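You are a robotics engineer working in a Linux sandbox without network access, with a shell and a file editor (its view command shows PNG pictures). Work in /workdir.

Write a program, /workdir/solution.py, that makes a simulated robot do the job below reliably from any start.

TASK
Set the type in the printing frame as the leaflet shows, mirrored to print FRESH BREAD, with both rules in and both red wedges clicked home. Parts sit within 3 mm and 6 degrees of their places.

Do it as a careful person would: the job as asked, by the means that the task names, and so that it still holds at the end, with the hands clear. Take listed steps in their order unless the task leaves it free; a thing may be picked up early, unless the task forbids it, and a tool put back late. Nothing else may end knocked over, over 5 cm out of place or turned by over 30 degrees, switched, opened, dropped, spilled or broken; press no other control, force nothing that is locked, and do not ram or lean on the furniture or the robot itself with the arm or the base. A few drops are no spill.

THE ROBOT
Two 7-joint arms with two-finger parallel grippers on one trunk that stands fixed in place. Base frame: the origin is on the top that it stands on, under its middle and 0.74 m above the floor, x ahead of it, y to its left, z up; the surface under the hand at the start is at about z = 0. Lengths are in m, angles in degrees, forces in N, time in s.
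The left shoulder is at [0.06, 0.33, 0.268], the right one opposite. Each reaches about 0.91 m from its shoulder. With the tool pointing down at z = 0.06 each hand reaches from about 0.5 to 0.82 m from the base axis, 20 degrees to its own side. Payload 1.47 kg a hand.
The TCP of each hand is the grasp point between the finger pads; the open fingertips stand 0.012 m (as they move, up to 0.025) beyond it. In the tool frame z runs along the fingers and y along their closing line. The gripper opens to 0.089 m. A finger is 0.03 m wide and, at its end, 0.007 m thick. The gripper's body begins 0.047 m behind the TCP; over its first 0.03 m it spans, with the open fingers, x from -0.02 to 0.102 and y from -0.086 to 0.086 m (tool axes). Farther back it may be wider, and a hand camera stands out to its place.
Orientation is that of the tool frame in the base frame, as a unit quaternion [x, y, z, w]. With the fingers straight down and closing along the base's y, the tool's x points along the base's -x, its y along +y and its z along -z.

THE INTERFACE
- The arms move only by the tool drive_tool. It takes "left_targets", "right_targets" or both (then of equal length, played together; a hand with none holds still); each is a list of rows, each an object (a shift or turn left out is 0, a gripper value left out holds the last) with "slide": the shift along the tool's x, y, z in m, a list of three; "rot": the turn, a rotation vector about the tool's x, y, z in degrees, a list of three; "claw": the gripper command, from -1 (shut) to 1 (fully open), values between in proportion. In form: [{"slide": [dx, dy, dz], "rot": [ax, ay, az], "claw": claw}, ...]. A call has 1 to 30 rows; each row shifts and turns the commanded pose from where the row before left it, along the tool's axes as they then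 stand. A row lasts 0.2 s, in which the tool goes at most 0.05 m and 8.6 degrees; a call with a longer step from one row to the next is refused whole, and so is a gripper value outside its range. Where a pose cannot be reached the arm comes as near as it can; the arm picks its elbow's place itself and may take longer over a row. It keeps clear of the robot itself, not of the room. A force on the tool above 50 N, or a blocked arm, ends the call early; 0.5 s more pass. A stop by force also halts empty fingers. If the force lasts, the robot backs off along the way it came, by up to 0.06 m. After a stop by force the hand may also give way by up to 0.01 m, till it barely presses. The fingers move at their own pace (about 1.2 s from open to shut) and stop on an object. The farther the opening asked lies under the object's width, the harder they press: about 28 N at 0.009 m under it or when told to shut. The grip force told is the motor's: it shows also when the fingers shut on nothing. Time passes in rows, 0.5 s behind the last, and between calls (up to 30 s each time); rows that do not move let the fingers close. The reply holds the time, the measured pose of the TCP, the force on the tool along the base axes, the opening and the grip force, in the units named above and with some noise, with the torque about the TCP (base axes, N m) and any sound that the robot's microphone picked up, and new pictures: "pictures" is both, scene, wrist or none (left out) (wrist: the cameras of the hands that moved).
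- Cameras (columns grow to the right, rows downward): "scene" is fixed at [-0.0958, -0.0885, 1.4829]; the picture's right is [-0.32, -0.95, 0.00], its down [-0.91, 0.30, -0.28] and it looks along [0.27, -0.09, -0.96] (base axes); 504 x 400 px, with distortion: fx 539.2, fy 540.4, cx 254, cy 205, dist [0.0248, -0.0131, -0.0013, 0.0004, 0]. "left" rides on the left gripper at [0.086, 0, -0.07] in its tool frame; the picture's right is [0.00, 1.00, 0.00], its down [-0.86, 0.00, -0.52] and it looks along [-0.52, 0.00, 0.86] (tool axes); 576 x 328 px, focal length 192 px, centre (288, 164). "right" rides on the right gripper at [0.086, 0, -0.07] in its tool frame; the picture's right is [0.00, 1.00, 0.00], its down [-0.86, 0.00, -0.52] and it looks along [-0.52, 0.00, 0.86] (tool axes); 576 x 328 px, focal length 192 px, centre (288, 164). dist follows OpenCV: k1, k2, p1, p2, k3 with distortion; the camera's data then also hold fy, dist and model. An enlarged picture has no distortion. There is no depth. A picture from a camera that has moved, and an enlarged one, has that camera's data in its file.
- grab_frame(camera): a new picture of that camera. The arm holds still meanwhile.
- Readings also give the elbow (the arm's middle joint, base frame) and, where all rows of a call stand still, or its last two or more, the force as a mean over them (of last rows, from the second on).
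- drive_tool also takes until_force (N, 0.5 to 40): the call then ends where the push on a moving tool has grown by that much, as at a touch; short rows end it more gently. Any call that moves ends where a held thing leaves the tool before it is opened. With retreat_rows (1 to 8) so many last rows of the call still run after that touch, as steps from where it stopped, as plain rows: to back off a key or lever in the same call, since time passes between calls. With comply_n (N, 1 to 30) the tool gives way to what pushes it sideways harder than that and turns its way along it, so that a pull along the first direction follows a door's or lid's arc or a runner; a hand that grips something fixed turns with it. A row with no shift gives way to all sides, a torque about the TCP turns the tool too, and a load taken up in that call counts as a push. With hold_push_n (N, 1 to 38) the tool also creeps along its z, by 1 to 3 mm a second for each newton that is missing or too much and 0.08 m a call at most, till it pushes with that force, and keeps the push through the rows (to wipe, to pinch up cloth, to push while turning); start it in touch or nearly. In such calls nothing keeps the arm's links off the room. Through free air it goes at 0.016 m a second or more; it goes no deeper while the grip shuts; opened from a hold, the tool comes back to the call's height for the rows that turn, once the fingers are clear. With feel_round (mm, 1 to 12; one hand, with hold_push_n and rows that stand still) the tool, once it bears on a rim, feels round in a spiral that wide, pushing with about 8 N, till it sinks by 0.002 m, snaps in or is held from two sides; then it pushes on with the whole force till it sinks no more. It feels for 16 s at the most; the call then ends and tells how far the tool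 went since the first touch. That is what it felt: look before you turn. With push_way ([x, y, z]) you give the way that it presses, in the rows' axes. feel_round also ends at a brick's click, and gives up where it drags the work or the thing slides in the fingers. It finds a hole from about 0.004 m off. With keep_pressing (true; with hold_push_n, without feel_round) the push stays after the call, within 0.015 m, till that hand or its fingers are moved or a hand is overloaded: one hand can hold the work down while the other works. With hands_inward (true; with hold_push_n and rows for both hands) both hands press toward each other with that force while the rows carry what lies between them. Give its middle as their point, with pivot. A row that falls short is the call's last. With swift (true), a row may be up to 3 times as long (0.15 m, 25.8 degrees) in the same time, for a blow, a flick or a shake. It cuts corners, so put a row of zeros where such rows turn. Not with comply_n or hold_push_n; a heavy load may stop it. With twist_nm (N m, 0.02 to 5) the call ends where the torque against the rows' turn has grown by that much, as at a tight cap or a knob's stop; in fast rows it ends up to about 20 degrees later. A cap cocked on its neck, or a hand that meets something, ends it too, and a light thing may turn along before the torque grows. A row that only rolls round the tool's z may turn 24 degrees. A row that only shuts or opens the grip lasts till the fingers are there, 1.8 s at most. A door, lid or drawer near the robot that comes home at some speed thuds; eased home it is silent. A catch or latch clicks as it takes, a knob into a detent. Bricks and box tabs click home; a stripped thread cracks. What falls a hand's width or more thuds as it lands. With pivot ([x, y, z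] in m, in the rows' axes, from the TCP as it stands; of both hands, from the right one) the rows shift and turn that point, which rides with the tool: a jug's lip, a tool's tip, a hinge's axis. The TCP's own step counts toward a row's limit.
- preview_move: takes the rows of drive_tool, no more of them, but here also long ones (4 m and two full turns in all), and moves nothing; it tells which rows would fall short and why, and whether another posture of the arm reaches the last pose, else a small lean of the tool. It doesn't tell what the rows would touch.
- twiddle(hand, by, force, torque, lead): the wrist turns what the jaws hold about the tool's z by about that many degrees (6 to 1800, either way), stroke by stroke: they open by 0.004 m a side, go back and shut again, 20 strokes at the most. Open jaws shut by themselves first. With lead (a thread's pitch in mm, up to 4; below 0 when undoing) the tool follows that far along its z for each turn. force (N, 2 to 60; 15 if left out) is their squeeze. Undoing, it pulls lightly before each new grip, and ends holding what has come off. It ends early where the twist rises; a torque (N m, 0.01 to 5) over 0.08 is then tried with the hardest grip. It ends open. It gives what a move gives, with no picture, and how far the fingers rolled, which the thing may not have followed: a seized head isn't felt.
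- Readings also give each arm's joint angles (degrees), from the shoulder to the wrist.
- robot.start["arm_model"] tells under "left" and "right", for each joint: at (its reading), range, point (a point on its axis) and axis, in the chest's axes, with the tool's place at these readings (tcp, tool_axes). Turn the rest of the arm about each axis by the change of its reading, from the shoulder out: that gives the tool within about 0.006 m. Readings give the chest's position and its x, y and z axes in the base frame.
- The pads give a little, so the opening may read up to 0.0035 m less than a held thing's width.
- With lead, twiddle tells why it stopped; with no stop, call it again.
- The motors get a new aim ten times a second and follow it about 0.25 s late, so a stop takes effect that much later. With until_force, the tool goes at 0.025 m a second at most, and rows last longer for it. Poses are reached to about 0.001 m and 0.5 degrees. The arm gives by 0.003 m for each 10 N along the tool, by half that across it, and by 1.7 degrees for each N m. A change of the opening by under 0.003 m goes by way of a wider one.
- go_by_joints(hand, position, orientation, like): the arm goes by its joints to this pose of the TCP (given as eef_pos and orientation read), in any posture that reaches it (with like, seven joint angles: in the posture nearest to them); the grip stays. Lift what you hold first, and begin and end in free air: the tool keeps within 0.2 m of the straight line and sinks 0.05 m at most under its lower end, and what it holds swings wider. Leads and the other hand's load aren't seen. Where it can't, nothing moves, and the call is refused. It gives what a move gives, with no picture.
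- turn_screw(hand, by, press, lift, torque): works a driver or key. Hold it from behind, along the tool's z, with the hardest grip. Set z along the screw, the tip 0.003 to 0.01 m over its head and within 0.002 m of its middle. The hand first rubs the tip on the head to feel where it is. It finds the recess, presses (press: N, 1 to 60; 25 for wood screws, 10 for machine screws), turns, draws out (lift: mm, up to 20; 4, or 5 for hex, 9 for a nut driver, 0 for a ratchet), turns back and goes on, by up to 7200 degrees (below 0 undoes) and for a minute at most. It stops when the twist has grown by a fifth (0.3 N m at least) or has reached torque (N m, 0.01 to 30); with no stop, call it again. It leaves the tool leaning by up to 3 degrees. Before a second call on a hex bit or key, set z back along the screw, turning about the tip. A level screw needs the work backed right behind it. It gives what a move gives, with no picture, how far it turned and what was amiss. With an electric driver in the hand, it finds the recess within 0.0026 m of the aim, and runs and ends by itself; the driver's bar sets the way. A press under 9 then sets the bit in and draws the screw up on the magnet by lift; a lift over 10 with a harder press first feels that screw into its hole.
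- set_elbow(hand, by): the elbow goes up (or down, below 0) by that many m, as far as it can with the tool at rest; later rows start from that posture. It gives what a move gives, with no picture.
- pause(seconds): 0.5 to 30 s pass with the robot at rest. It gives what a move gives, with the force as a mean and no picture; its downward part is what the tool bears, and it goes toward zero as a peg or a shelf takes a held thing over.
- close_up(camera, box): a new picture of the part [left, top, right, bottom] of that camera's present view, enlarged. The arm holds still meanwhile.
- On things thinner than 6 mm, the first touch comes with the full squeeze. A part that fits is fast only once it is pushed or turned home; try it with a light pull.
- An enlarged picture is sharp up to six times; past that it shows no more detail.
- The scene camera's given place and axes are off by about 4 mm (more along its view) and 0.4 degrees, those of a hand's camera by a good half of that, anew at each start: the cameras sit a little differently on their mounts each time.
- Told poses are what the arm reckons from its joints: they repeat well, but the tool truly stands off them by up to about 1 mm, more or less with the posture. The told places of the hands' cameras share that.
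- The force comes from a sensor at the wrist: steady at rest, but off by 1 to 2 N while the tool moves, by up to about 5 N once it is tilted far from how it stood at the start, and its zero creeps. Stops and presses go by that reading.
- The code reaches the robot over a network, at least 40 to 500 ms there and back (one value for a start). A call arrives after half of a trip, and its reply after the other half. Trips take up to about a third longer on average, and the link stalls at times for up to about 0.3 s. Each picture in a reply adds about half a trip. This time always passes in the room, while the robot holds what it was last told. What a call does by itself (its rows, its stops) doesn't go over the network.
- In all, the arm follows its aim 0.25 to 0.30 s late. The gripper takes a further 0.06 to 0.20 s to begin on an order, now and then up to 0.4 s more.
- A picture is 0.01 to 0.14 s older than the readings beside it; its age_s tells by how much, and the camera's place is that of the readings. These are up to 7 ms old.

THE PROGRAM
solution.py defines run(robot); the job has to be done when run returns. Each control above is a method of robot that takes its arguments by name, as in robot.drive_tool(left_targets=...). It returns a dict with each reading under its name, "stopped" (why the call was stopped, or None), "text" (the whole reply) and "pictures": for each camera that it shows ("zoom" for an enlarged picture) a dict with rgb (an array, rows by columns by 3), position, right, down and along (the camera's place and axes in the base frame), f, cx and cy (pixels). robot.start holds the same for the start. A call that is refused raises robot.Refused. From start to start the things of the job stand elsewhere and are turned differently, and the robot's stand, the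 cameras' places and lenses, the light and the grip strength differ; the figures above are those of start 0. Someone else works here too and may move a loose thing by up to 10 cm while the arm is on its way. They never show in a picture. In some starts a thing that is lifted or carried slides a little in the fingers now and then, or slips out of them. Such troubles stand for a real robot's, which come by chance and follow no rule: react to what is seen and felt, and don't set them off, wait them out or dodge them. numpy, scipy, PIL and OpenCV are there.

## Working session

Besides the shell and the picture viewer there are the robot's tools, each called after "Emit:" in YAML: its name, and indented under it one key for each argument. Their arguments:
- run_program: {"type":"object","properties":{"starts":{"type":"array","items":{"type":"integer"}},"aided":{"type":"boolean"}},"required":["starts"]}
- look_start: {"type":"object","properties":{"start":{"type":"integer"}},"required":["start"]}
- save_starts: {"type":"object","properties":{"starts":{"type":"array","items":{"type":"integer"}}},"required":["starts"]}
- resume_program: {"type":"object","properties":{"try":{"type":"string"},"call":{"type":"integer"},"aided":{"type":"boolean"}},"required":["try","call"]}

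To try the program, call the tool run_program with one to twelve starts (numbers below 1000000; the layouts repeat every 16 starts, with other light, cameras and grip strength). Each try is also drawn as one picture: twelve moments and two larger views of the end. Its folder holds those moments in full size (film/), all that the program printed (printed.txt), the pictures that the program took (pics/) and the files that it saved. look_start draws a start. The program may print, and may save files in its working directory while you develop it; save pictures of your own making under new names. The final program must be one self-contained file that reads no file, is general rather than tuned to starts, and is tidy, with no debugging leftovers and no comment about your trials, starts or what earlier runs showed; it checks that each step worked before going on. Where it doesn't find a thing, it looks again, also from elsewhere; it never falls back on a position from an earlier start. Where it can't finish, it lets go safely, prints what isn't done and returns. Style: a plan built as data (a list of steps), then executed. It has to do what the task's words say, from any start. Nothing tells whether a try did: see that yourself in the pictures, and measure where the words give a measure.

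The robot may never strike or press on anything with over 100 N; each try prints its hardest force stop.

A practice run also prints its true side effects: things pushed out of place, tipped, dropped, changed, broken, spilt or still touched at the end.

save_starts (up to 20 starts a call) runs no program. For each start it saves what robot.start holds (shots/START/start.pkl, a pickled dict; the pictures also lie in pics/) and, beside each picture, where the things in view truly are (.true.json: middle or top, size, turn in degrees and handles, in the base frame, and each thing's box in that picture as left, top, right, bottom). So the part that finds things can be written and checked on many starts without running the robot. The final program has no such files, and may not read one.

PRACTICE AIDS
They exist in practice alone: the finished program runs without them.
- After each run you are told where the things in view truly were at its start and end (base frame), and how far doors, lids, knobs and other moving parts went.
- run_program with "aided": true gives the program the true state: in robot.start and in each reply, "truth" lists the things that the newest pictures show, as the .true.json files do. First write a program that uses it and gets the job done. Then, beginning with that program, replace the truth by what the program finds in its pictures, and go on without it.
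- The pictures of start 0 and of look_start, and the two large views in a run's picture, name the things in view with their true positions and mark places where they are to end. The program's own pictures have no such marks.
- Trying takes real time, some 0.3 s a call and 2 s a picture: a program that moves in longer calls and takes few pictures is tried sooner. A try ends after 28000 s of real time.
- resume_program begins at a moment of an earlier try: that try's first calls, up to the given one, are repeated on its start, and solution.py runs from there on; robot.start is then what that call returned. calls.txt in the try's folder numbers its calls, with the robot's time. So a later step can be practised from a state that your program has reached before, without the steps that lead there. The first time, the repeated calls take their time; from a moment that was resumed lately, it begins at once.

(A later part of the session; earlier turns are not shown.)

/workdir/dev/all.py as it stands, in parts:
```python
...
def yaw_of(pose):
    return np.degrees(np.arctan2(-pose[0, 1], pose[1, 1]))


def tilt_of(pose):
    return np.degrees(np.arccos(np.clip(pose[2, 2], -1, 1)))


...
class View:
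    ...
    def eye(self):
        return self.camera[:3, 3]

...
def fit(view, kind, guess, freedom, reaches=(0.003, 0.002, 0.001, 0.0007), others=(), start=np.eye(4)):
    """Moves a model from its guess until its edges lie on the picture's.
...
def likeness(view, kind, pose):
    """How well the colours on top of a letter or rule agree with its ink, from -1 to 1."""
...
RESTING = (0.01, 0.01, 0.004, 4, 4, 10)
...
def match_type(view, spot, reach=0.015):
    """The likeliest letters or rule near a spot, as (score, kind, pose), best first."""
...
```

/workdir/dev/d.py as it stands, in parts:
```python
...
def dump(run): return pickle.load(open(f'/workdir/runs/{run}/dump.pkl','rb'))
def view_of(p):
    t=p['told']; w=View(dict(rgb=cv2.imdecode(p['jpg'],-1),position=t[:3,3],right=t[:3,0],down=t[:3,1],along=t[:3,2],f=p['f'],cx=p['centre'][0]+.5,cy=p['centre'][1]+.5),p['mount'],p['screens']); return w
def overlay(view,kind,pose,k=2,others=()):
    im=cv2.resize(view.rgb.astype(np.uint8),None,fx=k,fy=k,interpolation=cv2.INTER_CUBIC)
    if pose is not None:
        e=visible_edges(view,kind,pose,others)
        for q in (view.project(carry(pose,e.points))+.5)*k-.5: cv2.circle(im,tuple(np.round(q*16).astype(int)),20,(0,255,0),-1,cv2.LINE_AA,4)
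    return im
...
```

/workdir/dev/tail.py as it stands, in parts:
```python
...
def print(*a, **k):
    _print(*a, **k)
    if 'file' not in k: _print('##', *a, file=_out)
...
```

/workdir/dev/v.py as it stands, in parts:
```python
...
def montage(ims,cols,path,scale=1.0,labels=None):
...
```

```bash
cd /workdir/runs; for s in 132 133 134 135 137 142; do echo "=========== $s"; cut -c1-210 023_start$s/log.txt | grep -v -e "identify.*None" | grep -B9 -A6 "^## Trouble"; done | head -330
```

```text
=========== 132
    drive 7 {'until_force': 4} <0.3367 0.0824 0.0465 y90.3 t179.6> F [-1.4, 1.7, -1.2] w 0.0361 row 5 (left hand): TOUCH ['heard: snap']
  < insert  -> Part(wedge <0.3366 0.0757 0.0075 y-89.7 t0.1>)
    fit sight_frame frame pic 148 [ 1.16 -0.3   0.01] [-0.17 -0.03  0.09] sup 0.97
    fit shows_seated wedge pic 149 [ 0.57 -0.2   0.69] [-0.07  0.01 -0.15] sup 1.00
  < sits_well (left, the wedge in the far row) -> True
> set_part (the wedge in the near row) t=496 cpu=38 sw [22, 11]
> find_parts (None) t=496 cpu=38 sw [22, 11]
> pick (Move(6.1 right Hold(kind='wedge', face='foot', turn=180, pitch=12, slant=0, depth=0.007, slide=0.0) <0.5183 -0.2604 0.0010 y12.0 t0.0> <0.2824 0.0808 0.0080 y-90.0 t0.0>)) t=501 cpu=38 sw [11, 11]
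  < identify (right, wedge, [ 0.52 -0.26  0.  ]) -> Part(wedge <0.5202 -0.2614 0.0006 y11.9 t0.3>)
## Trouble with the wedge in the near row: the wedge lies otherwise than it did.
> find_parts (None) t=505 cpu=39 sw [11, 11]
> pick (Move(2.1 right Hold(kind='wedge', face='foot', turn=90, pitch=0, slant=0, depth=0.007, slide=0.0) <0.5202 -0.2614 0.0006 y11.9 t0.0> <0.4100 -0.1500 0.0000 y90.0 t0.0>)) t=505 cpu=39 sw [11, 11]
  < identify (right, wedge, [ 0.52 -0.26  0.  ]) -> Part(wedge <0.5194 -0.2615 -0.0006 y12.0 t0.2>)
    drive 6 {'until_force': 6} <0.5195 -0.2614 0.0382 y102.1 t179.7> F [0.0, -0.1, 0.3] w 0.0308  
> put_down (right, <0.4100 -0.1500 0.0000 y90.0 t0.0>) t=517 cpu=40 sw [11, 4]
    drive 14 {'until_force': 4} <0.4103 -0.1507 0.0383 y179.9 t179.7> F [0.0, 0.1, 0.6] w 0.0199 row 13 (right hand): TOUCH 
=========== 133
  < identify (right, type, [ 0.05 -0.48  0.  ]) -> Part(R <0.0451 -0.4786 -0.0016 y-1.5 t0.3>)
  < identify (left, type, [0.46 0.19 0.  ]) -> Part(S <0.4567 0.1914 -0.0016 y-4.4 t0.4>)
> set_part (the F in the far row) t=132 cpu=27 sw [10, 8]
> find_parts (None) t=132 cpu=27 sw [10, 8]
> pick (Move(3.4 right Hold(kind='F', face='foot', turn=0, pitch=0, slant=0, depth=0.007, slide=0.0) <0.1045 -0.1243 -0.0007 y137.4 t0.0> <0.2870 -0.1198 0.0080 y-89.9 t0.0>)) t=137 cpu=27 sw [25, 8]
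  < identify (right, type, [ 0.1  -0.12 -0.  ]) -> Part(F <0.1058 -0.1234 0.0001 y137.5 t0.3>)
    drive 6 {'until_force': 6} <0.1079 -0.1251 0.0366 y137.5 t179.6> F [0.0, 0.0, -0.3] w 0.0473  
> insert (right, the F in the far row) t=152 cpu=27 sw [25, 24]
    drive 23 {} <0.1113 -0.1245 0.0767 y139.8 t179.8> F [-0.1, -0.1, -0.1] w 0.0 row 2 (right hand): the held thing left the tool 
## Trouble with the F in the far row: the F slipped out of the fingers.
> find_parts ([ 0.11 -0.12  0.08]) t=154 cpu=27 sw [25, 24]
  < identify (right, type, [ 0.11 -0.12  0.  ]) -> Part(F <0.1076 -0.1247 -0.0008 y138.0 t0.2>)
> pick (Move(3.2 right Hold(kind='F', face='foot', turn=0, pitch=0, slant=0, depth=0.007, slide=0.0) <0.1076 -0.1247 -0.0008 y138.0 t0.0> <0.2870 -0.1198 0.0080 y-89.9 t0.0>)) t=158 cpu=28 sw [25, 6]
  < identify (right, type, [ 0.11 -0.12 -0.  ]) -> Part(F <0.1080 -0.1245 0.0007 y138.1 t0.2>)
    drive 7 {'until_force': 6} <0.1105 -0.1268 0.0374 y138.5 t179.8> F [0.2, -0.4, -0.5] w 0.0468  
> insert (right, the F in the far row) t=170 cpu=28 sw [25, 24]
--
    drive 7 {'until_force': 4} <0.2874 -0.0279 0.0440 y90.2 t179.7> F [0.1, 0.4, 0.2] w 0.0359 row 4 (left hand): TOUCH 
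  < insert  -> Part(S <0.2871 -0.0300 0.0079 y-89.8 t0.1>)
    fit sight_frame frame pic 132 [-0.67  0.15  0.  ] [-0.05  0.04  0.06] sup 0.87
    fit shows_seated S pic 133 [ 0.39 -0.25  0.63] [ 0.01 -0.56  0.09] sup 1.00
  < sits_well (left, the S in the far row) -> True
> set_part (the H in the far row) t=290 cpu=32 sw [28, 28]
> find_parts (None) t=290 cpu=32 sw [28, 28]
> pick (Move(0.8 right Hold(kind='H', face='foot', turn=0, pitch=0, slant=0, depth=0.007, slide=0.0) <0.3399 -0.3729 0.0018 y39.9 t0.0> <0.2867 -0.0002 0.0080 y-89.9 t0.0>)) t=297 cpu=32 sw [15, 28]
  < identify (right, type, [ 0.34 -0.37  0.  ]) -> Part(H <0.3405 -0.3719 0.0043 y-140.3 t0.0>)
## Trouble with the H in the far row: the H lies otherwise than it did.
> find_parts (None) t=302 cpu=32 sw [15, 8]
> pick (Move(0.2 right Hold(kind='H', face='foot', turn=0, pitch=0, slant=0, depth=0.007, slide=0.0) <0.3405 -0.3719 0.0043 y-140.3 t0.0> <0.2867 -0.0002 0.0080 y-89.9 t0.0>)) t=302 cpu=32 sw [15, 8]
  < identify (right, type, [ 0.34 -0.37  0.  ]) -> Part(H <0.3408 -0.3718 0.0043 y-140.3 t0.3>)
    drive 7 {'until_force': 6} <0.3418 -0.3702 0.0398 y-139.8 t179.6> F [0.2, -0.4, 0.1] w 0.0468  
> insert (right, the H in the far row) t=316 cpu=33 sw [15, 26]
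    fit sight_load H pic 136 [ 0.05 -0.17  0.52] [-0.15  0.96 -0.09] sup 0.75
--
  < insert  -> Part(D <0.2324 0.0041 0.0080 y-89.7 t0.2>)
    fit sight_frame frame pic 164 [-0.54  0.46  0.46] [-0.06 -0.16  0.02] sup 0.78
    fit shows_seated D pic 165 [-0.6  -0.23  0.79] [-0.11  0.06  0.18] sup 1.00
  < sits_well (right, the D in the near row) -> True
> set_part (the wedge in the far row) t=532 cpu=38 sw [19, 37]
> find_parts (None) t=532 cpu=38 sw [19, 37]
> pick (Move(0.9 right Hold(kind='wedge', face='foot', turn=0, pitch=0, slant=0, depth=0.007, slide=0.0) <0.2585 -0.3085 0.0028 y119.0 t0.0> <0.2867 0.0256 0.0080 y-89.9 t0.0>)) t=532 cpu=38 sw [19, 37]
  < identify (right, wedge, [ 0.26 -0.31  0.  ]) -> Part(wedge <0.2580 -0.3066 0.0041 y118.8 t0.2>)
    drive 7 {'until_force': 6} <0.2613 -0.3125 0.0555 y119.2 t179.7> F [-0.1, -0.4, -0.6] w 0.0468  
## Trouble with the wedge in the far row: the fingers missed the wedge.
> find_parts ([ 0.26 -0.31  0.  ]) t=544 cpu=38 sw [19, 23]
  < identify (right, type, [ 0.31 -0.29  0.  ]) -> Part(P <0.3107 -0.2911 0.0037 y-171.7 t0.2>)
  < identify (right, type, [ 0.24 -0.2   0.  ]) -> Part(rule <0.1982 -0.2006 0.0002 y2.6 t0.6>)
> examine (wedge, [ 0.26 -0.31  0.  ]) t=549 cpu=39 sw [19, 6]
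    fallen wedge [172, 173, 174] 0.988 foot <0.2580 -0.3070 0.0031 y118.5 t2.5> | foot 0.988 t2, foot 0.988 t2, foot 0.988 t0, foot 0.988 t0, left side 0.980 t4, left side 0.977 t1, left side 0.976 t3
> pick (Move(1.5 right Hold(kind='wedge', face='foot', turn=0, pitch=0, slant=0, depth=0.007, slide=0.0) <0.2580 -0.3070 0.0031 y-61.5 t0.0> <0.2867 0.0256 0.0080 y-89.9 t0.0>)) t=561 cpu=43 sw [19, 16]
--
    drive 7 {'until_force': 4} <0.2333 0.0442 0.0478 y-90.0 t168.2> F [0.2, 0.1, 1.1] w 0.0359 row 5 (left hand): TOUCH ['heard: snap']
  < insert  -> Part(wedge <0.2323 0.0306 0.0080 y-89.8 t0.2>)
    fit sight_frame frame pic 183 [-1.5   0.36  0.17] [ 0.02 -0.14 -0.14] sup 0.95
    fit shows_seated wedge pic 184 [-0.47  0.34  0.46] [-0.04 -0.15 -0.1 ] sup 1.00
  < sits_well (left, the wedge in the near row) -> True
> set_part (the rule in the far slot) t=639 cpu=45 sw [45, 19]
> find_parts (None) t=639 cpu=45 sw [45, 19]
    straighten left [34.3, -76.6, -44.3, 132.1, -59.4, 102.2, 52.3] -> [-80.6, -38.5, 19.3, 137.9, 15.6, 64.6, -13.5] 3.1s None
> pick (Move(0.1 right Hold(kind='rule', face='foot', turn=0, pitch=0, slant=0, depth=0.007, slide=0.0) <0.2939 -0.2159 -0.0011 y-177.3 t0.0> <0.3295 -0.0565 0.0080 y-89.9 t0.0>)) t=647 cpu=46 sw [19, 19]
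## Trouble with the rule in the far slot: the rule is no longer where it was.
> find_parts ([ 0.29 -0.22 -0.  ]) t=653 cpu=46 sw [19, 60]
  < identify (right, type, [ 0.23 -0.2   0.  ]) -> Part(rule <0.1983 -0.2003 0.0003 y2.8 t1.6>)
> pick (Move(0.1 left Hold(kind='rule', face='foot', turn=180, pitch=0, slant=0, depth=0.007, slide=0.0) <0.2033 0.1130 -0.0014 y-10.9 t0.0> <0.3295 -0.0565 0.0080 y-89.9 t0.0>)) t=662 cpu=47 sw [19, 16]
    drive 7 {'until_force': 6} <0.2047 0.1138 0.0378 y169.2 t179.8> F [0.1, -0.2, 0.0] w 0.0229  
> insert (left, the rule in the far slot) t=675 cpu=47 sw [51, 16]
    fit sight_load rule pic 190 [ 0.07 -0.25 -0.26] [ 0.12 -0.02  0.14] sup 0.96
=========== 134
    fit sight_frame frame pic 93 [ 0.11  0.53 -0.04] [-0.16 -0.05 -0.03] sup 0.90
    fit shows_seated R pic 94 [-0.78 -0.27 -0.14] [-0.07  1.18  0.04] sup 1.00
  < sits_well (right, the R in the far row) -> True
> set_part (the E in the far row) t=268 cpu=24 sw [18, 29]
> find_parts (None) t=268 cpu=24 sw [18, 29]
    drive 20 {} <0.2659 -0.6249 0.3196 y125.0 t164.9> F [-0.1, -0.3, 0.2] w 0.0428  ['stops so far: 1, the hardest at 50 N']
> pick (Move(0.9 left Hold(kind='E', face='foot', turn=0, pitch=0, slant=0, depth=0.007, slide=0.0) <0.4002 0.3043 0.0023 y164.0 t0.0> <0.3369 -0.0587 0.0080 y-90.2 t0.0>)) t=275 cpu=24 sw [18, 6]
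    drive 1 {} <0.2670 0.6247 0.3213 y-125.1 t165.0> F [-0.2, -0.2, 0.3] w 0.0468  ['stops so far: 1, the hardest at 50 N']
    drive 12 {} <0.4030 0.3047 0.0835 y164.0 t179.9> F [0.0, 0.0, 0.1] w 0.0468  ['stops so far: 1, the hardest at 50 N']
## Trouble with the E in the far row: the E is no longer where it was.
> find_parts ([0.4 0.3 0. ]) t=283 cpu=24 sw [55, 6]
    drive 3 {} <0.4128 0.3041 0.1495 y-180.0 t179.5> F [0.1, -0.1, 0.2] w 0.0468  ['stops so far: 1, the hardest at 50 N']
    drive 1 {} <0.4129 0.3040 0.1497 y-180.0 t179.6> F [0.2, -0.1, 0.2] w 0.0887  ['stops so far: 1, the hardest at 50 N']
  < identify (left, type, [0.37 0.35 0.  ]) -> Part(E <0.3675 0.3479 0.0043 y162.2 t0.3>)
> pick (Move(0.9 left Hold(kind='E', face='foot', turn=0, pitch=0, slant=0, depth=0.007, slide=0.0) <0.3675 0.3479 0.0043 y162.2 t0.0> <0.3369 -0.0587 0.0080 y-90.2 t0.0>)) t=288 cpu=25 sw [50, 6]
    drive 1 {} <0.4129 0.3040 0.1496 y-180.0 t179.6> F [0.0, -0.3, 0.2] w 0.0468  ['stops so far: 1, the hardest at 50 N']
=========== 135
    drive 4 {'until_force': 5} <0.3373 -0.0382 0.0457 y-90.3 t179.5> F [0.2, 1.1, -0.2] w 0.0359  
    drive 7 {'until_force': 4} <0.3370 -0.0383 0.0442 y-90.3 t179.5> F [-0.1, 1.1, 0.6] w 0.0359 row 4 (right hand): TOUCH 
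  < insert  -> Part(R <0.3372 -0.0394 0.0088 y-90.3 t0.3>)
    fit sight_frame frame pic 93 [ 0.06  0.66 -0.02] [-0.14  0.02 -0.04] sup 0.89
    fit shows_seated R pic 94 [-0.52 -0.2  -0.3 ] [-0.03  0.86  0.04] sup 0.97
  < sits_well (right, the R in the far row) -> True
> set_part (the E in the far row) t=231 cpu=25 sw [19, 16]
> find_parts (None) t=231 cpu=25 sw [19, 16]
> pick (Move(0.1 left Hold(kind='E', face='foot', turn=180, pitch=0, slant=0, depth=0.007, slide=0.0) <0.4043 0.4180 0.0016 y46.4 t0.0> <0.3374 -0.0087 0.0080 y-90.2 t0.0>)) t=238 cpu=25 sw [19, 17]
## Trouble with the E in the far row: the E is no longer where it was.
> find_parts ([0.4  0.42 0.  ]) t=247 cpu=25 sw [19, 17]
  < identify (left, type, [0.38 0.3  0.  ]) -> Part(K <0.3792 0.2954 0.0037 y-82.7 t0.1>)
  < identify (left, type, [0.29 0.43 0.  ]) -> Part(O <0.2888 0.4328 0.0044 y94.8 t0.3>)
  < identify (left, type, [0.33 0.35 0.  ]) -> Part(E <0.3323 0.3453 0.0039 y52.6 t0.1>)
> pick (Move(0.2 left Hold(kind='E', face='foot', turn=180, pitch=0, slant=0, depth=0.007, slide=0.0) <0.3323 0.3453 0.0039 y52.6 t0.0> <0.3374 -0.0087 0.0080 y-90.2 t0.0>)) t=252 cpu=26 sw [44, 17]
  < identify (left, type, [0.33 0.35 0.  ]) -> Part(E <0.3329 0.3468 0.0046 y52.6 t0.7>)
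--
    drive 7 {'until_force': 6} <0.1757 0.3135 0.0373 y157.2 t155.9> F [0.0, -0.2, 0.6] w 0.0473  
> put_down (left, <0.1700 0.0900 0.0000 y-0.0 t0.0>) t=535 cpu=34 sw [27, 26]
    drive 14 {'until_force': 4} <0.1604 0.0887 0.0380 y0.3 t155.8> F [-0.3, 0.4, 1.8] w 0.0359 row 13 (left hand): TOUCH 
> find_parts (None) t=551 cpu=34 sw [7, 26]
> pick (Move(0.2 left Hold(kind='A', face='foot', turn=180, pitch=0, slant=0, depth=0.007, slide=0.0) <0.1700 0.0900 0.0000 y-0.0 t0.0> <0.2828 0.0226 0.0080 y-90.2 t0.0>)) t=551 cpu=34 sw [7, 26]
  < identify (left, type, [0.17 0.09 0.  ]) -> Part(A <0.1724 0.0903 0.0003 y0.5 t0.3>)
    drive 6 {'until_force': 6} <0.1728 0.0906 0.0361 y-179.2 t179.7> F [-0.5, 0.1, 0.4] w 0.0468  
> insert (left, the A in the near row) t=568 cpu=35 sw [22, 26]
    drive 16 {} <0.2809 0.0230 0.0774 y91.2 t179.7> F [-0.6, 0.0, 0.7] w 0.0 row 16 (left hand): the held thing left the tool 
## Trouble with the A in the near row: the A slipped out of the fingers.
> find_parts ([0.28 0.02 0.08]) t=574 cpu=35 sw [8, 26]
  < identify (right, type, [0.25 0.04 0.01]) -> Part(A <0.2474 0.0409 0.0189 y-63.3 t0.4>)
> pick (Move(0.1 left Hold(kind='A', face='foot', turn=180, pitch=0, slant=0, depth=0.007, slide=0.0) <0.2474 0.0409 0.0189 y-63.3 t0.0> <0.2828 0.0226 0.0080 y-90.2 t0.0>)) t=595 cpu=36 sw [24, 26]
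  < identify (left, type, [0.25 0.04 0.02]) -> Part(A <0.2472 0.0415 0.0196 y-63.0 t0.3>)
    drive 6 {'until_force': 6} <0.2477 0.0414 0.0564 y117.1 t179.5> F [-0.1, 0.0, 0.9] w 0.0468  
> insert (left, the A in the near row) t=610 cpu=36 sw [16, 26]
--
> set_part (the D in the near row) t=627 cpu=37 sw [14, 26]
> find_parts (None) t=627 cpu=37 sw [14, 26]
> pick (Move(8.6 left Hold(kind='D', face='foot', turn=180, pitch=12, slant=0, depth=0.007, slide=0.0) <0.0762 0.1782 0.0002 y166.7 t0.0> <0.2829 0.0550 0.0080 y-90.2 t0.0>)) t=627 cpu=37 sw [14, 26]
  < identify (left, type, [0.08 0.18 0.  ]) -> Part(D <0.0772 0.1772 0.0003 y167.0 t0.6>)
    drive 4 {} <0.0909 0.1743 0.0759 y-13.1 t168.1> F [-0.3, -0.4, 0.6] w 0.0473  ["left hand out of reach, approached as far as the arm can: row 2 (row 2: the arm would meet the robot's body; short by 0.004 m 
    drive 4 {} <0.0910 0.1742 0.0759 y-13.1 t167.9> F [-0.3, -0.3, 0.4] w 0.0473  ["left hand out of reach, approached as far as the arm can: row 1 (row 1: the arm would meet the robot's body; short by 0.004 m 
    drive 4 {} <0.0909 0.1744 0.0758 y-13.1 t167.8> F [-0.3, -0.5, 0.8] w 0.0473  ["left hand out of reach, approached as far as the arm can: row 1 (row 1: the arm would meet the robot's body; short by 0.004 m 
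    drive 4 {} <0.0909 0.1744 0.0758 y-13.1 t167.8> F [-0.1, -0.4, 0.6] w 0.0473  ["left hand out of reach, approached as far as the arm can: row 1 (row 1: the arm would meet the robot's body; short by 0.004 m 
    drive 14 {'until_force': 6} <0.0909 0.1744 0.0758 y-13.1 t167.8> F [-0.2, -0.4, 0.7] w 0.0473  
## Trouble with the D in the near row: the fingers missed the D.
> find_parts ([0.08 0.18 0.  ]) t=643 cpu=37 sw [22, 26]
  < identify (left, type, [0.08 0.18 0.  ]) -> Part(D <0.0767 0.1772 0.0000 y167.0 t0.5>)
> pick (Move(9.0 left Hold(kind='D', face='foot', turn=0, pitch=-12, slant=0, depth=0.007, slide=0.0) <0.0767 0.1772 0.0000 y167.0 t0.0> <0.2829 0.0550 0.0080 y-90.2 t0.0>)) t=647 cpu=38 sw [14, 26]
  < identify (left, type, [0.08 0.18 0.  ]) -> Part(D <0.0771 0.1769 0.0005 y167.0 t0.1>)
    drive 4 {} <0.0921 0.1730 0.0825 y166.7 t168.1> F [-0.5, -0.5, 0.6] w 0.0473  ["left hand out of reach, approached as far as the arm can: row 1 (row 1: the arm would meet the robot's body; short by 0.005 m 
    drive 5 {} <0.0909 0.1736 0.0788 y166.7 t168.1> F [-0.3, -0.8, 0.9] w 0.0473  ["left hand out of reach, approached as far as the arm can: row 2 (row 2: the arm would meet the robot's body; short by 0.004 m 
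    drive 5 {} <0.0910 0.1735 0.0789 y166.7 t168.1> F [-0.4, -0.6, 0.8] w 0.0473  ["left hand out of reach, approached as far as the arm can: row 1 (row 1: the arm would meet the robot's body; short by 0.003 m 
    drive 5 {} <0.0909 0.1735 0.0788 y166.7 t168.1> F [-0.7, -0.7, 0.9] w 0.0473  ["left hand out of reach, approached as far as the arm can: row 1 (row 1: the arm would meet the robot's body; short by 0.003 m 
    drive 14 {'until_force': 6} <0.0909 0.1735 0.0788 y166.7 t168.1> F [-0.5, -0.7, 0.8] w 0.0473  ["left hand out of reach, approached as far as the arm can: row 1 (row 1: the arm would meet the robot's body; 
## Trouble with the D in the near row: the fingers missed the D.
> find_parts ([0.08 0.18 0.  ]) t=667 cpu=38 sw [25, 26]
  < identify (left, type, [0.08 0.18 0.  ]) -> Part(D <0.0767 0.1770 -0.0000 y167.0 t0.5>)
> pick (Move(9.1 left Hold(kind='D', face='foot', turn=270, pitch=-12, slant=0, depth=0.007, slide=0.0) <0.0767 0.1770 -0.0000 y167.0 t0.0> <0.1700 0.0900 0.0000 y-0.0 t0.0>)) t=678 cpu=39 sw [0, 26]
  < identify (left, type, [ 0.08  0.18 -0.  ]) -> Part(D <0.0769 0.1770 0.0003 y167.0 t0.3>)
    drive 6 {'until_force': 6} <0.0757 0.1718 0.0375 y77.0 t167.9> F [-0.4, -0.2, 1.0] w 0.0416  
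> put_down (left, <0.1700 0.0900 0.0000 y-0.0 t0.0>) t=694 cpu=39 sw [47, 26]
=========== 137
  < identify (left, type, [0.4  0.31 0.  ]) -> Part(S <0.4030 0.3058 0.0010 y-144.6 t0.2>)
  < identify (left, type, [0.23 0.35 0.  ]) -> Part(O <0.2266 0.3502 0.0017 y89.6 t0.3>)
  < identify (left, type, [0.33 0.44 0.  ]) -> Part(E <0.3274 0.4412 -0.0019 y-179.7 t0.2>)
  < identify (left, type, [0.24 0.47 0.  ]) -> Part(D <0.2387 0.4670 -0.0020 y-54.5 t0.5>)
> set_part (the F in the far row) t=180 cpu=23 sw [9, 21]
> find_parts (None) t=180 cpu=23 sw [9, 21]
> pick (Move(0.4 right Hold(kind='F', face='foot', turn=0, pitch=0, slant=0, depth=0.007, slide=0.0) <0.2910 -0.3903 0.0014 y-110.6 t0.0> <0.2874 -0.1185 0.0080 y-89.8 t0.0>)) t=189 cpu=23 sw [26, 21]
  < identify (right, type, [ 0.29 -0.39  0.  ]) -> Part(F <0.2928 -0.3892 0.0045 y-110.9 t0.6>)
    drive 6 {'until_force': 6} <0.2936 -0.3861 0.0417 y-110.9 t179.7> F [0.3, 0.0, -0.5] w 0.0467  
## Trouble with the F in the far row: the fingers missed the F.
> find_parts ([ 0.29 -0.39  0.  ]) t=206 cpu=24 sw [26, 32]
  < identify (right, type, [ 0.36 -0.46  0.  ]) -> Part(F <0.3632 -0.4563 0.0047 y-108.4 t0.4>)
> pick (Move(0.5 right Hold(kind='F', face='foot', turn=0, pitch=0, slant=0, depth=0.007, slide=0.0) <0.3632 -0.4563 0.0047 y-108.4 t0.0> <0.2874 -0.1185 0.0080 y-89.8 t0.0>)) t=211 cpu=24 sw [26, 15]
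  < identify (right, type, [ 0.36 -0.46  0.  ]) -> Part(F <0.3628 -0.4563 0.0042 y-108.5 t0.5>)
    drive 6 {'until_force': 6} <0.3638 -0.4528 0.0407 y-108.6 t179.7> F [0.0, 0.1, -0.1] w 0.0471  
> insert (right, the F in the far row) t=227 cpu=24 sw [26, 46]
--
  < insert  -> Part(rule <0.3301 -0.0559 0.0090 y-89.8 t0.1>)
    fit sight_frame frame pic 165 [ 0.04 -0.    0.46] [-0.05 -0.02 -0.04] sup 0.87
    fit shows_seated rule pic 166 [-0.2  -0.51  1.1 ] [-0.35  0.58  0.02] sup 1.00
  < sits_well (right, the rule in the far slot) -> True
> set_part (the rule in the near slot) t=887 cpu=41 sw [0, 60]
> find_parts (None) t=895 cpu=41 sw [0, 12]
> pick (Move(1.3 right Hold(kind='rule', face='foot', turn=0, pitch=0, slant=0, depth=0.007, slide=0.0) <0.3275 0.0938 -0.0005 y161.6 t7.9> <0.1900 -0.0555 0.0080 y-89.8 t0.0>)) t=895 cpu=41 sw [0, 12]
    drive 7 {'until_force': 6} <0.3271 0.0904 0.0362 y161.9 t176.4> F [0.5, -0.3, 0.0] w 0.0228  
    drive 5 {} <0.3274 0.0898 0.0865 y161.8 t176.3> F [0.2, -0.2, -0.2] w 0.0 row 5 (right hand): the held thing left the tool 
## Trouble with the rule in the near slot: the rule slipped out of the fingers.
> find_parts ([0.33 0.09 0.09]) t=925 cpu=41 sw [0, 13]
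  < identify (right, type, [0.3  0.19 0.  ]) -> Part(K <0.3043 0.2039 0.0044 y-87.7 t0.9>)
> examine (type, [0.36 0.1  0.  ]) t=936 cpu=43 sw [0, 63]
    fallen rule [175, 176, 177, 178] 0.960 near end <0.3326 0.1077 -0.0004 y159.1 t0.8> | near end 0.960 t1, near end 0.960 t1, near end 0.857 t5, near end 0.851 t0, foot 0.274 t6, foot 0.274 t6, foot 0.247 t1
> pick (Move(12.2 right Hold(kind='rule', face='far end', turn=180, pitch=-30, slant=0, depth=0.007, slide=0.0) <0.3286 0.0972 0.0056 y-50.0 t90.0> <0.2112 0.0900 0.0801 y-0.0 t90.0>)) t=982 cpu=54 sw [8, 68]
    sketch rule [179] {'height': 0.0005} 0.983 near end <0.3323 0.1075 -0.0005 y159.3 t0.3>
    drive 7 {'until_force': 6} <0.3438 0.1043 0.0293 y159.4 t150.1> F [0.5, -0.1, -0.3] w 0.0329  
> put_down (right, <0.2112 0.0900 0.0801 y-0.0 t90.0>) t=1011 cpu=54 sw [8, 40]
    HIGH CARRY 0.1412034285714286 [ 56.71   0.52   0.08 -77.34] -> [70.71  0.42  0.14 19.29]
    drive 14 {'until_force': 4} <0.1982 0.0672 0.0915 y-89.6 t119.9> F [0.4, -0.1, 0.0] w 0.0232 row 14 (right hand): TOUCH 
> find_parts (None) t=1027 cpu=54 sw [8, 26]
    straighten right [-133.0, -19.2, 60.1, 108.2, -157.3, -68.1, 156.5] -> [-80.1, -38.5, 18.9, 137.4, 15.5, 65.1, -13.8] 5.3s None
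> pick (Move(12.2 left Hold(kind='rule', face='left side', turn=0, pitch=-30, slant=0, depth=0.007, slide=0.0) <0.2112 0.0900 0.0801 y-0.0 t90.0> <0.4700 0.2400 0.0000 y90.0 t0.0>)) t=1043 cpu=58 sw [8, 19]
    sketch rule [180] {'height': 0.0005} 0.266 left side <0.2067 0.0901 -0.0005 y7.2 t2.5>
## Trouble with the rule in the near slot: the rule is no longer where it was.
> find_parts ([0.21 0.09 0.08]) t=1056 cpu=59 sw [33, 19]
  < identify (left, type, [0.29 0.09 0.  ]) -> Part(rule <0.2960 0.0897 -0.0014 y-2.2 t1.3>)
> pick (Move(0.2 right Hold(kind='rule', face='foot', turn=0, pitch=0, slant=0, depth=0.007, slide=0.0) <0.2960 0.0897 -0.0014 y177.8 t0.0> <0.1900 -0.0555 0.0080 y-89.8 t0.0>)) t=1071 cpu=60 sw [5, 19]
    drive 6 {'until_force': 6} <0.2947 0.0891 0.0372 y178.6 t179.7> F [0.1, -0.2, -0.2] w 0.0232  
> insert (right, the rule in the near slot) t=1090 cpu=60 sw [5, 102]
    fit sight_load rule pic 186 [-1.77 -0.4   0.68] [ 0.03 -0.15  0.12] sup 0.53
=========== 142
    drive 4 {'until_force': 6} <0.2829 -0.1021 0.0589 y-89.7 t179.5> F [-0.2, 0.3, -0.1] w 0.036  
    settle [-0.15  0.26 -0.55] [ 0.26  0.17 -0.1 ] 0.0s
    drive 10 {'until_force': 8} <0.2827 -0.1018 0.0467 y-89.7 t179.5> F [-0.4, 0.1, -0.1] w 0.036  
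    drive 5 {'until_force': 5} <0.2829 -0.1058 0.0464 y-89.6 t179.4> F [-0.3, 0.2, -0.1] w 0.036  
    drive 7 {'until_force': 4} <0.2830 -0.1057 0.0444 y-89.7 t179.5> F [-0.2, -0.2, 0.8] w 0.036 row 4 (right hand): TOUCH 
  < insert  -> Part(E <0.2830 -0.1096 0.0083 y-89.9 t0.3>)
    fit sight_frame frame pic 132 [-0.49  0.56  0.3 ] [-0.15 -0.04  0.06] sup 1.00
    fit shows_seated E pic 133 [ 2.46 -0.39  0.6 ] [-0.4  -0.76  0.06] sup 1.00
  < sits_well (right, the E in the near row) -> False
## Trouble with the E in the near row: it does not sit as it should.
    straighten right [-157.0, 65.8, 135.8, 133.3, -51.8, 90.9, 45.7] -> [-81.0, -38.9, 19.8, 137.6, 15.6, 64.9, -13.4] 4.0s None
> find_parts ([ 0.28 -0.11  0.01]) t=474 cpu=32 sw [20, 20]
  < identify (left, type, [ 0.28 -0.11  0.01]) -> Part(E <0.2821 -0.1098 0.0086 y-89.7 t0.5>)
> examine (type, [ 0.23 -0.1   0.01]) t=484 cpu=33 sw [67, 20]
> pick (Move(0.1 left Hold(kind='E', face='foot', turn=180, pitch=0, slant=0, depth=0.007, slide=0.0) <0.2821 -0.1098 0.0086 y-89.7 t0.0> <0.2821 -0.1100 0.0080 y-90.0 t0.0>)) t=484 cpu=33 sw [67, 20]
  < identify (left, type, [ 0.28 -0.11  0.01]) -> Part(E <0.2824 -0.1100 0.0086 y-89.8 t0.4>)
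```

```bash
cd /workdir/runs; cut -c1-260 023_start134/log.txt | grep -n -m1 -B32 -A14 "stops so far"
```

```text
18-  < identify (right, type, [ 0.3  -0.43  0.  ]) -> Part(R <0.2962 -0.4336 0.0009 y127.8 t1.5>)
19-  < identify (right, type, [ 0.32 -0.56  0.  ]) -> Part(R <0.3126 -0.5606 -0.0019 y38.3 t0.5>)
20-  < identify (right, type, [ 0.61 -0.47  0.  ]) -> None
21-  < identify (right, type, [ 0.61 -0.44  0.  ]) -> None
22-  < identify (right, type, [ 0.6  -0.51  0.  ]) -> None
23-  < identify (right, type, [ 0.35 -0.3   0.  ]) -> Part(P <0.3540 -0.3017 0.0030 y-173.5 t0.3>)
24-  < identify (right, type, [ 0.17 -0.45  0.  ]) -> Part(H <0.1628 -0.4544 -0.0025 y-104.7 t0.4>)
25-  < identify (right, type, [ 0.61 -0.43  0.  ]) -> None
26-  < identify (right, type, [0.49 0.13 0.  ]) -> Part(rule <0.4391 0.1237 0.0002 y5.4 t3.0>)
27-  < identify (right, type, [ 0.6  -0.52  0.  ]) -> None
28-  < identify (right, type, [ 0.6  -0.45  0.  ]) -> None
29-  < identify (right, type, [ 0.6  -0.48  0.  ]) -> None
30-  < identify (right, type, [ 0.67 -0.44  0.  ]) -> None
31-  < identify (right, type, [ 0.67 -0.48  0.  ]) -> None
32-  < identify (right, type, [ 0.64 -0.52  0.  ]) -> None
33-  < identify (right, type, [ 0.64 -0.46  0.  ]) -> None
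34-  < identify (left, type, [0.54 0.25 0.  ]) -> Part(S <0.5365 0.2538 -0.0003 y-41.4 t1.1>)
35-  < identify (left, type, [0.4  0.31 0.  ]) -> Part(E <0.4002 0.3043 0.0023 y164.0 t1.7>)
36-  < identify (left, type, [0.22 0.37 0.  ]) -> Part(O <0.2153 0.3724 0.0014 y102.7 t1.0>)
37-  < identify (left, type, [0.33 0.4  0.  ]) -> Part(A <0.3218 0.3986 -0.0015 y43.5 t6.8>)
38-> set_part (the F in the far row) t=182 cpu=22 sw [34, 0]
39-> find_parts (None) t=182 cpu=22 sw [34, 0]
40-> pick (Move(1.3 right Hold(kind='F', face='foot', turn=180, pitch=0, slant=0, depth=0.007, slide=0.0) <0.2209 -0.1984 -0.0023 y35.1 t0.0> <0.3367 -0.1187 0.0080 y-90.2 t0.0>)) t=187 cpu=22 sw [18, 0]
41-  < identify (right, type, [ 0.22 -0.2  -0.  ]) -> Part(F <0.2223 -0.1969 0.0000 y35.0 t0.4>)
42-    drive 7 {'until_force': 6} <0.2201 -0.1986 0.0368 y-144.8 t179.7> F [0.0, -0.2, 0.3] w 0.0468  
43-> insert (right, the F in the far row) t=205 cpu=22 sw [18, 23]
44-    fit sight_load F pic 86 [ 0.25 -1.07 -0.07] [-0.25 -0.45 -0.15] sup 1.00
45-    fit sight_frame frame pic 87 [-0.82  0.16 -0.03] [-0.08 -0.    0.07] sup 0.33
46-    drive 4 {'until_force': 6} <0.3377 -0.1112 0.0594 y89.7 t179.4> F [0.1, -0.2, 0.0] w 0.036  
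47-    settle [ 0.13  0.26 -0.96] [ 0.08 -0.12  0.38] 0.0s
48-    drive 10 {'until_force': 8} <0.3381 -0.1107 0.0542 y89.7 t179.5> F [-0.5, 0.0, 0.7] w 0.036 row 7 (right hand): TOUCH 
49-    drive 3 {'hold_push_n': 8, 'feel_round': 2.5} <0.3368 -0.1151 0.0444 y89.9 t179.6> F [1.0, 0.2, 0.5] w 0.036 row 3 (right hand): the force on the tool passed its limit at 50 N (the readings are from after the stop) ['the right tool went since the first tou
50:    drive 7 {'until_force': 4} <0.3368 -0.1150 0.0444 y89.8 t179.6> F [0.3, 0.2, 0.7] w 0.036 row 2 (right hand): TOUCH ['stops so far: 1, the hardest at 50 N']
51-    drive 1 {} <0.3368 -0.1150 0.0443 y89.8 t179.6> F [0.1, -0.1, 0.2] w 0.0428  ['stops so far: 1, the hardest at 50 N']
52-    drive 6 {} <0.3369 -0.1158 0.0891 y89.8 t179.5> F [0.1, -0.5, -0.3] w 0.0428  ['stops so far: 1, the hardest at 50 N']
53-  < insert  -> Part(F <0.3358 -0.1183 0.0079 y-90.3 t0.2>)
54-    fit sight_frame frame pic 88 [-0.58  0.39  0.08] [-0.12  0.04  0.02] sup 0.62
55-    fit shows_seated F pic 89 [-0.16  0.38  0.74] [-0.08 -0.3   0.13] sup 1.00
56-  < sits_well (right, the F in the far row) -> True
57-> set_part (the R in the far row) t=230 cpu=22 sw [18, 60]
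58-> find_parts (None) t=230 cpu=22 sw [18, 60]
59-> pick (Move(0.1 right Hold(kind='R', face='foot', turn=0, pitch=0, slant=0, depth=0.007, slide=0.0) <0.2962 -0.4336 0.0009 y127.8 t0.0> <0.3368 -0.0892 0.0080 y-90.2 t0.0>)) t=230 cpu=23 sw [18, 60]
60-    drive 1 {} <0.3368 -0.1158 0.0888 y89.8 t179.6> F [0.1, -0.2, 0.0] w 0.0468  ['stops so far: 1, the hardest at 50 N']
61-    drive 10 {} <0.2961 -0.4343 0.0828 y127.7 t179.7> F [0.0, -0.5, 0.0] w 0.0468  ['stops so far: 1, the hardest at 50 N']
62-  < identify (right, type, [ 0.3  -0.43  0.  ]) -> Part(R <0.2988 -0.4337 0.0041 y128.1 t0.1>)
63-    drive 3 {} <0.2994 -0.4340 0.0590 y128.2 t179.8> F [0.0, 0.0, 0.0] w 0.0468  ['stops so far: 1, the hardest at 50 N']
64-    drive 7 {'until_force': 6} <0.2998 -0.4343 0.0404 y128.2 t179.8> F [0.1, -0.2, 0.2] w 0.0468  ['stops so far: 1, the hardest at 50 N']
```

```bash
cd /workdir/dev; cat > t40.py <<'E'
from d import *
D=dump('023_start136'); ims=[]
for n,spot in ((79,(0.44,0.40,0.002)),(87,(0.43,0.40,0.002)),(187,(0.43,0.40,0.002))):
    w=view_of(D['pics'][n])
    # the spot is where the picture's middle meets the ground
    ray=w.camera[:3,:3]@np.r_[(np.array(w.rgb.shape[1::-1])/2-w.centre)/w.f,1]
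    s=w.eye+ray*((0.015-w.eye[2])/ray[2]); s[2]=0.002
    print(n,'spot',s*1000,'eye',w.eye)
    for reach in (0.015,0.025):
        m=match_type(w,s,reach)
        print('  ',reach,[(k,round(sc,2),(p[:2,3]*1000).round(),round(yaw_of(p))) for sc,k,p in m[:4]])
        for sc,k,g in m[:3]:
            if k=='rule': continue
            p,sup=fit(w,k,g,RESTING); print('       ',k,'%.3f %.2f'%(likeness(w,k,p),sup),(p[:3,3]*1000).round(),round(yaw_of(p)),round(tilt_of(p),1))
    ims.append(overlay(w,None,None))
v.montage(ims,3,'/tmp/a.png',0.45,[79,87,187])
E
python3 t40.py
```

```text
79 spot [443.96 393.44   2.  ] eye [ 0.35 -0.01  0.41]
   0.015 [('D', 0.9, array([444., 396.]), 165), ('O', 0.81, array([442., 396.]), 158)]
        D 0.976 0.92 [443. 399.   0.] 162 1.3
        O 0.853 0.50 [442. 398.   2.] 163 1.4
   0.025 [('D', 0.9, array([444., 396.]), 165), ('O', 0.81, array([442., 396.]), 158)]
        D 0.976 0.92 [443. 399.   0.] 162 1.3
        O 0.853 0.50 [442. 398.   2.] 163 1.4
87 spot [428.87 403.54   2.  ] eye [0.48 0.33 0.41]
   0.015 [('O', 0.7, array([441., 396.]), -22), ('D', 0.68, array([441., 396.]), -22), ('B', 0.64, array([441., 396.]), -15)]
        O 0.828 0.53 [440. 397.   1.] -19 5.8
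        D 0.652 0.63 [441. 397.  -4.] -19 3.9
        B 0.523 0.58 [442. 397.  -2.] -19 4.2
   0.025 [('D', 0.93, array([444., 395.]), 158), ('O', 0.82, array([442., 395.]), 158), ('B', 0.71, array([442., 395.]), 158)]
        D 0.970 1.00 [442. 397.   0.] 161 6.1
        O 0.848 0.53 [442. 397.  -1.] 161 2.7
        B 0.719 0.73 [442. 397.  -0.] 161 5.6
187 spot [428.43 397.2    2.  ] eye [0.48 0.4  0.41]
   0.015 [('O', 0.82, array([442., 394.]), -22), ('D', 0.79, array([442., 394.]), 158)]
        O 0.828 0.53 [442. 395.   5.] -19 1.4
        D 0.974 0.99 [443. 394.   3.] 161 1.7
   0.025 [('D', 0.95, array([443., 394.]), 165), ('O', 0.82, array([442., 394.]), -22), ('B', 0.73, array([443., 394.]), 165)]
        D 0.974 0.99 [443. 394.   3.] 161 1.7
        O 0.828 0.53 [442. 395.   5.] -19 1.4
        B 0.717 0.74 [443. 394.   3.] 161 1.2
```

```bash
cd /workdir/runs; head -6 023_start134/log.txt | cut -c1-330; sed -n 49p 023_start134/log.txt; grep -n "sight_frame\|sight_load" 023_start134/log.txt | cut -c1-120 | head -50; grep -c feel_round */log.txt | grep -v ":0"; cd ../dev; python3 d.py 023_start134 86,87,88,89 2 0.55
```

```text
> calibrate (left) t=34 cpu=10 sw [16, 29]
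   mount 4 [ 0.05 -1.76 -0.54] [-0.02  0.15  0.09] frame <0.3095 -0.0493 0.0000 y-90.2 t0.0> res [(0.1, -0.1, 0.2), (-0.1, 0.1, -0.1), (0.0, -0.1, -0.3), (-0.0, 0.1, 0.2)] leaflet <0.5721 -0.0515 0.0000 y-88.6 t0.0>
> calibrate (right) t=71 cpu=11 sw [9, 8]
    straighten left [5.0, -52.6, -40.4, 135.3, -39.0, 76.9, 34.1] -> [-80.1, -38.1, 18.6, 137.6, 15.6, 64.7, -13.4] 3.0s None
   mount 3 [1.01 0.57 4.4 ] [-0.01  0.01 -0.01] frame <0.3096 -0.0493 0.0000 y-90.2 t0.0> res [(-0.1, -0.0, 0.0), (-0.0, 0.2, 0.2), (0.1, -0.1, -0.2)] leaflet <0.5721 -0.0515 0.0000 y-88.6 t0.0>
> find_parts () t=100 cpu=12 sw [19, 27]
    drive 3 {'hold_push_n': 8, 'feel_round': 2.5} <0.3368 -0.1151 0.0444 y89.9 t179.6> F [1.0, 0.2, 0.5] w 0.036 row 3 (right hand): the force on the tool passed its limit at 50 N (the readings are from after the stop) ['the right tool went since the first touch: [-0.0015, -0.0045, -0.0097]', 'stops so far: 1, the hardest at 50 N']
44:    fit sight_load F pic 86 [ 0.25 -1.07 -0.07] [-0.25 -0.45 -0.15] sup 1.00
45:    fit sight_frame frame pic 87 [-0.82  0.16 -0.03] [-0.08 -0.    0.07] sup 0.33
54:    fit sight_frame frame pic 88 [-0.58  0.39  0.08] [-0.12  0.04  0.02] sup 0.62
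69:    fit sight_load R pic 91 [-0.27 -0.21 -2.38] [-0.12  0.93 -0.06] sup 0.79
70:    fit sight_frame frame pic 92 [0.17 0.54 0.12] [-0.16 -0.02 -0.07] sup 0.88
82:    fit sight_frame frame pic 93 [ 0.11  0.53 -0.04] [-0.16 -0.05 -0.03] sup 0.90
107:    fit sight_load E pic 100 [-1.21 -0.74  0.37] [-0.23  0.17 -0.36] sup 0.99
108:    fit sight_frame frame pic 101 [-0.17 -0.06 -0.  ] [-0.19 -0.02 -0.08] sup 0.87
120:    fit sight_frame frame pic 102 [-0.11  0.16  0.01] [-0.21 -0.05 -0.1 ] sup 0.86
136:    fit sight_load S pic 105 [ 0.76 -0.72  0.69] [ 0.01  0.19 -0.25] sup 0.92
137:    fit sight_frame frame pic 106 [ 0.07 -0.13 -0.11] [-0.24 -0.03 -0.07] sup 0.80
149:    fit sight_frame frame pic 107 [ 0.07 -0.15 -0.07] [-0.26 -0.05 -0.09] sup 0.84
165:    fit sight_load H pic 110 [-0.92 -0.66  0.4 ] [-0.3   0.51 -0.13] sup 0.98
166:    fit sight_frame frame pic 111 [-0.1   0.1   0.16] [-0.13  0.08 -0.03] sup 0.81
179:    fit sight_frame frame pic 112 [ 0.11  0.25 -0.06] [-0.13  0.07 -0.06] sup 0.83
194:    fit sight_load B pic 115 [ 0.26 -0.76 -0.37] [-0.12  0.41 -0.11] sup 0.98
195:    fit sight_frame frame pic 116 [0.26 0.51 0.1 ] [-0.12 -0.01 -0.02] sup 0.98
208:    fit sight_frame frame pic 117 [0.29 0.44 0.03] [-0.12 -0.01 -0.03] sup 0.96
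224:    fit sight_load R pic 120 [ 0.05  0.03 -0.93] [0.06 0.49 0.02] sup 0.80
225:    fit sight_frame frame pic 121 [0.4  0.65 0.05] [-0.1  -0.05 -0.03] sup 0.97
237:    fit sight_frame frame pic 122 [0.22 0.65 0.18] [-0.15 -0.04 -0.04] sup 0.98
252:    fit sight_load E pic 125 [-0.73  0.24  2.63] [-0.19 -0.34 -0.38] sup 0.85
253:    fit sight_frame frame pic 126 [0.02 0.39 0.17] [-0.16 -0.02 -0.02] sup 0.98
265:    fit sight_frame frame pic 127 [0.18 0.37 0.05] [-0.16 -0.01 -0.02] sup 0.98
282:    fit sight_load A pic 130 [-0.53 -0.72  0.54] [-0.11 -0.46  0.18] sup 1.00
283:    fit sight_frame frame pic 131 [ 0.82 -0.23  0.07] [ 0.1  -0.01 -0.05] sup 0.91
295:    fit sight_frame frame pic 132 [ 0.82 -0.04  0.06] [ 0.11  0.03 -0.03] sup 0.96
310:    fit sight_load D pic 135 [-0.61 -0.66  0.08] [-0.25 -0.8   0.18] sup 0.85
311:    fit sight_frame frame pic 136 [ 0.65 -0.45  0.16] [ 0.1  -0.02 -0.08] sup 0.84
327:    fit sight_frame frame pic 137 [ 0.48 -0.52  0.11] [ 0.1   0.04 -0.05] sup 0.89
342:    fit sight_load wedge pic 140 [-0.07 -0.94 -1.11] [ 0.32 -0.32  0.01] sup 1.00
343:    fit sight_frame frame pic 141 [ 0.65 -0.44 -0.1 ] [-0.02  0.01 -0.  ] sup 0.94
352:    fit sight_frame frame pic 142 [ 0.52 -0.3  -0.18] [-0.02 -0.01 -0.02] sup 0.95
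369:    fit sight_load wedge pic 145 [-0.39 -0.54 -3.1 ] [0.07 0.71 0.06] sup 1.00
370:    fit sight_frame frame pic 146 [0.51 0.45 0.16] [-0.   -0.06 -0.07] sup 1.00
379:    fit sight_frame frame pic 147 [0.49 0.2  0.18] [-0.05 -0.05 -0.06] sup 0.98
394:    fit sight_load rule pic 150 [-0.33 -1.32 -0.35] [ 0.17  0.2  -0.03] sup 0.99
395:    fit sight_frame frame pic 151 [-0.05 -0.38 -0.27] [-0.03  0.01 -0.06] sup 0.75
410:    fit sight_frame frame pic 152 [ 0.31 -0.12 -0.06] [-0.01  0.   -0.05] sup 0.62
426:    fit sight_load rule pic 155 [ 0.22 -0.37 -1.56] [ 0.04 -0.4  -0.2 ] sup 0.92
427:    fit sight_frame frame pic 156 [0.39 0.3  0.1 ] [-0.03  0.02 -0.1 ] sup 0.76
437:    fit sight_frame frame pic 157 [0.26 0.48 0.04] [-0.04 -0.03 -0.02] sup 0.92
444:    fit sight_frame frame pic 159 [0.4  0.04 0.01] [ 0.07 -0.09 -0.05] sup 0.83
012_start7/log.txt:5
013_start0/log.txt:5
013_start1/log.txt:1
013_start2/log.txt:3
013_start6/log.txt:4
013_start8/log.txt:2
018_start18/log.txt:1
018_start20/log.txt:1
020_start20/log.txt:1
021_start107/log.txt:1
021_start108/log.txt:1
021_start109/log.txt:3
021_start110/log.txt:1
021_start111/log.txt:1
022_start112/log.txt:2
022_start113/log.txt:2
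022_start114/log.txt:2
022_start115/log.txt:2
022_start125/log.txt:3
023_start132/log.txt:2
023_start134/log.txt:3
023_start135/log.txt:1
023_start137/log.txt:3
023_start138/log.txt:2
023_start139/log.txt:2
023_start140/log.txt:1
```

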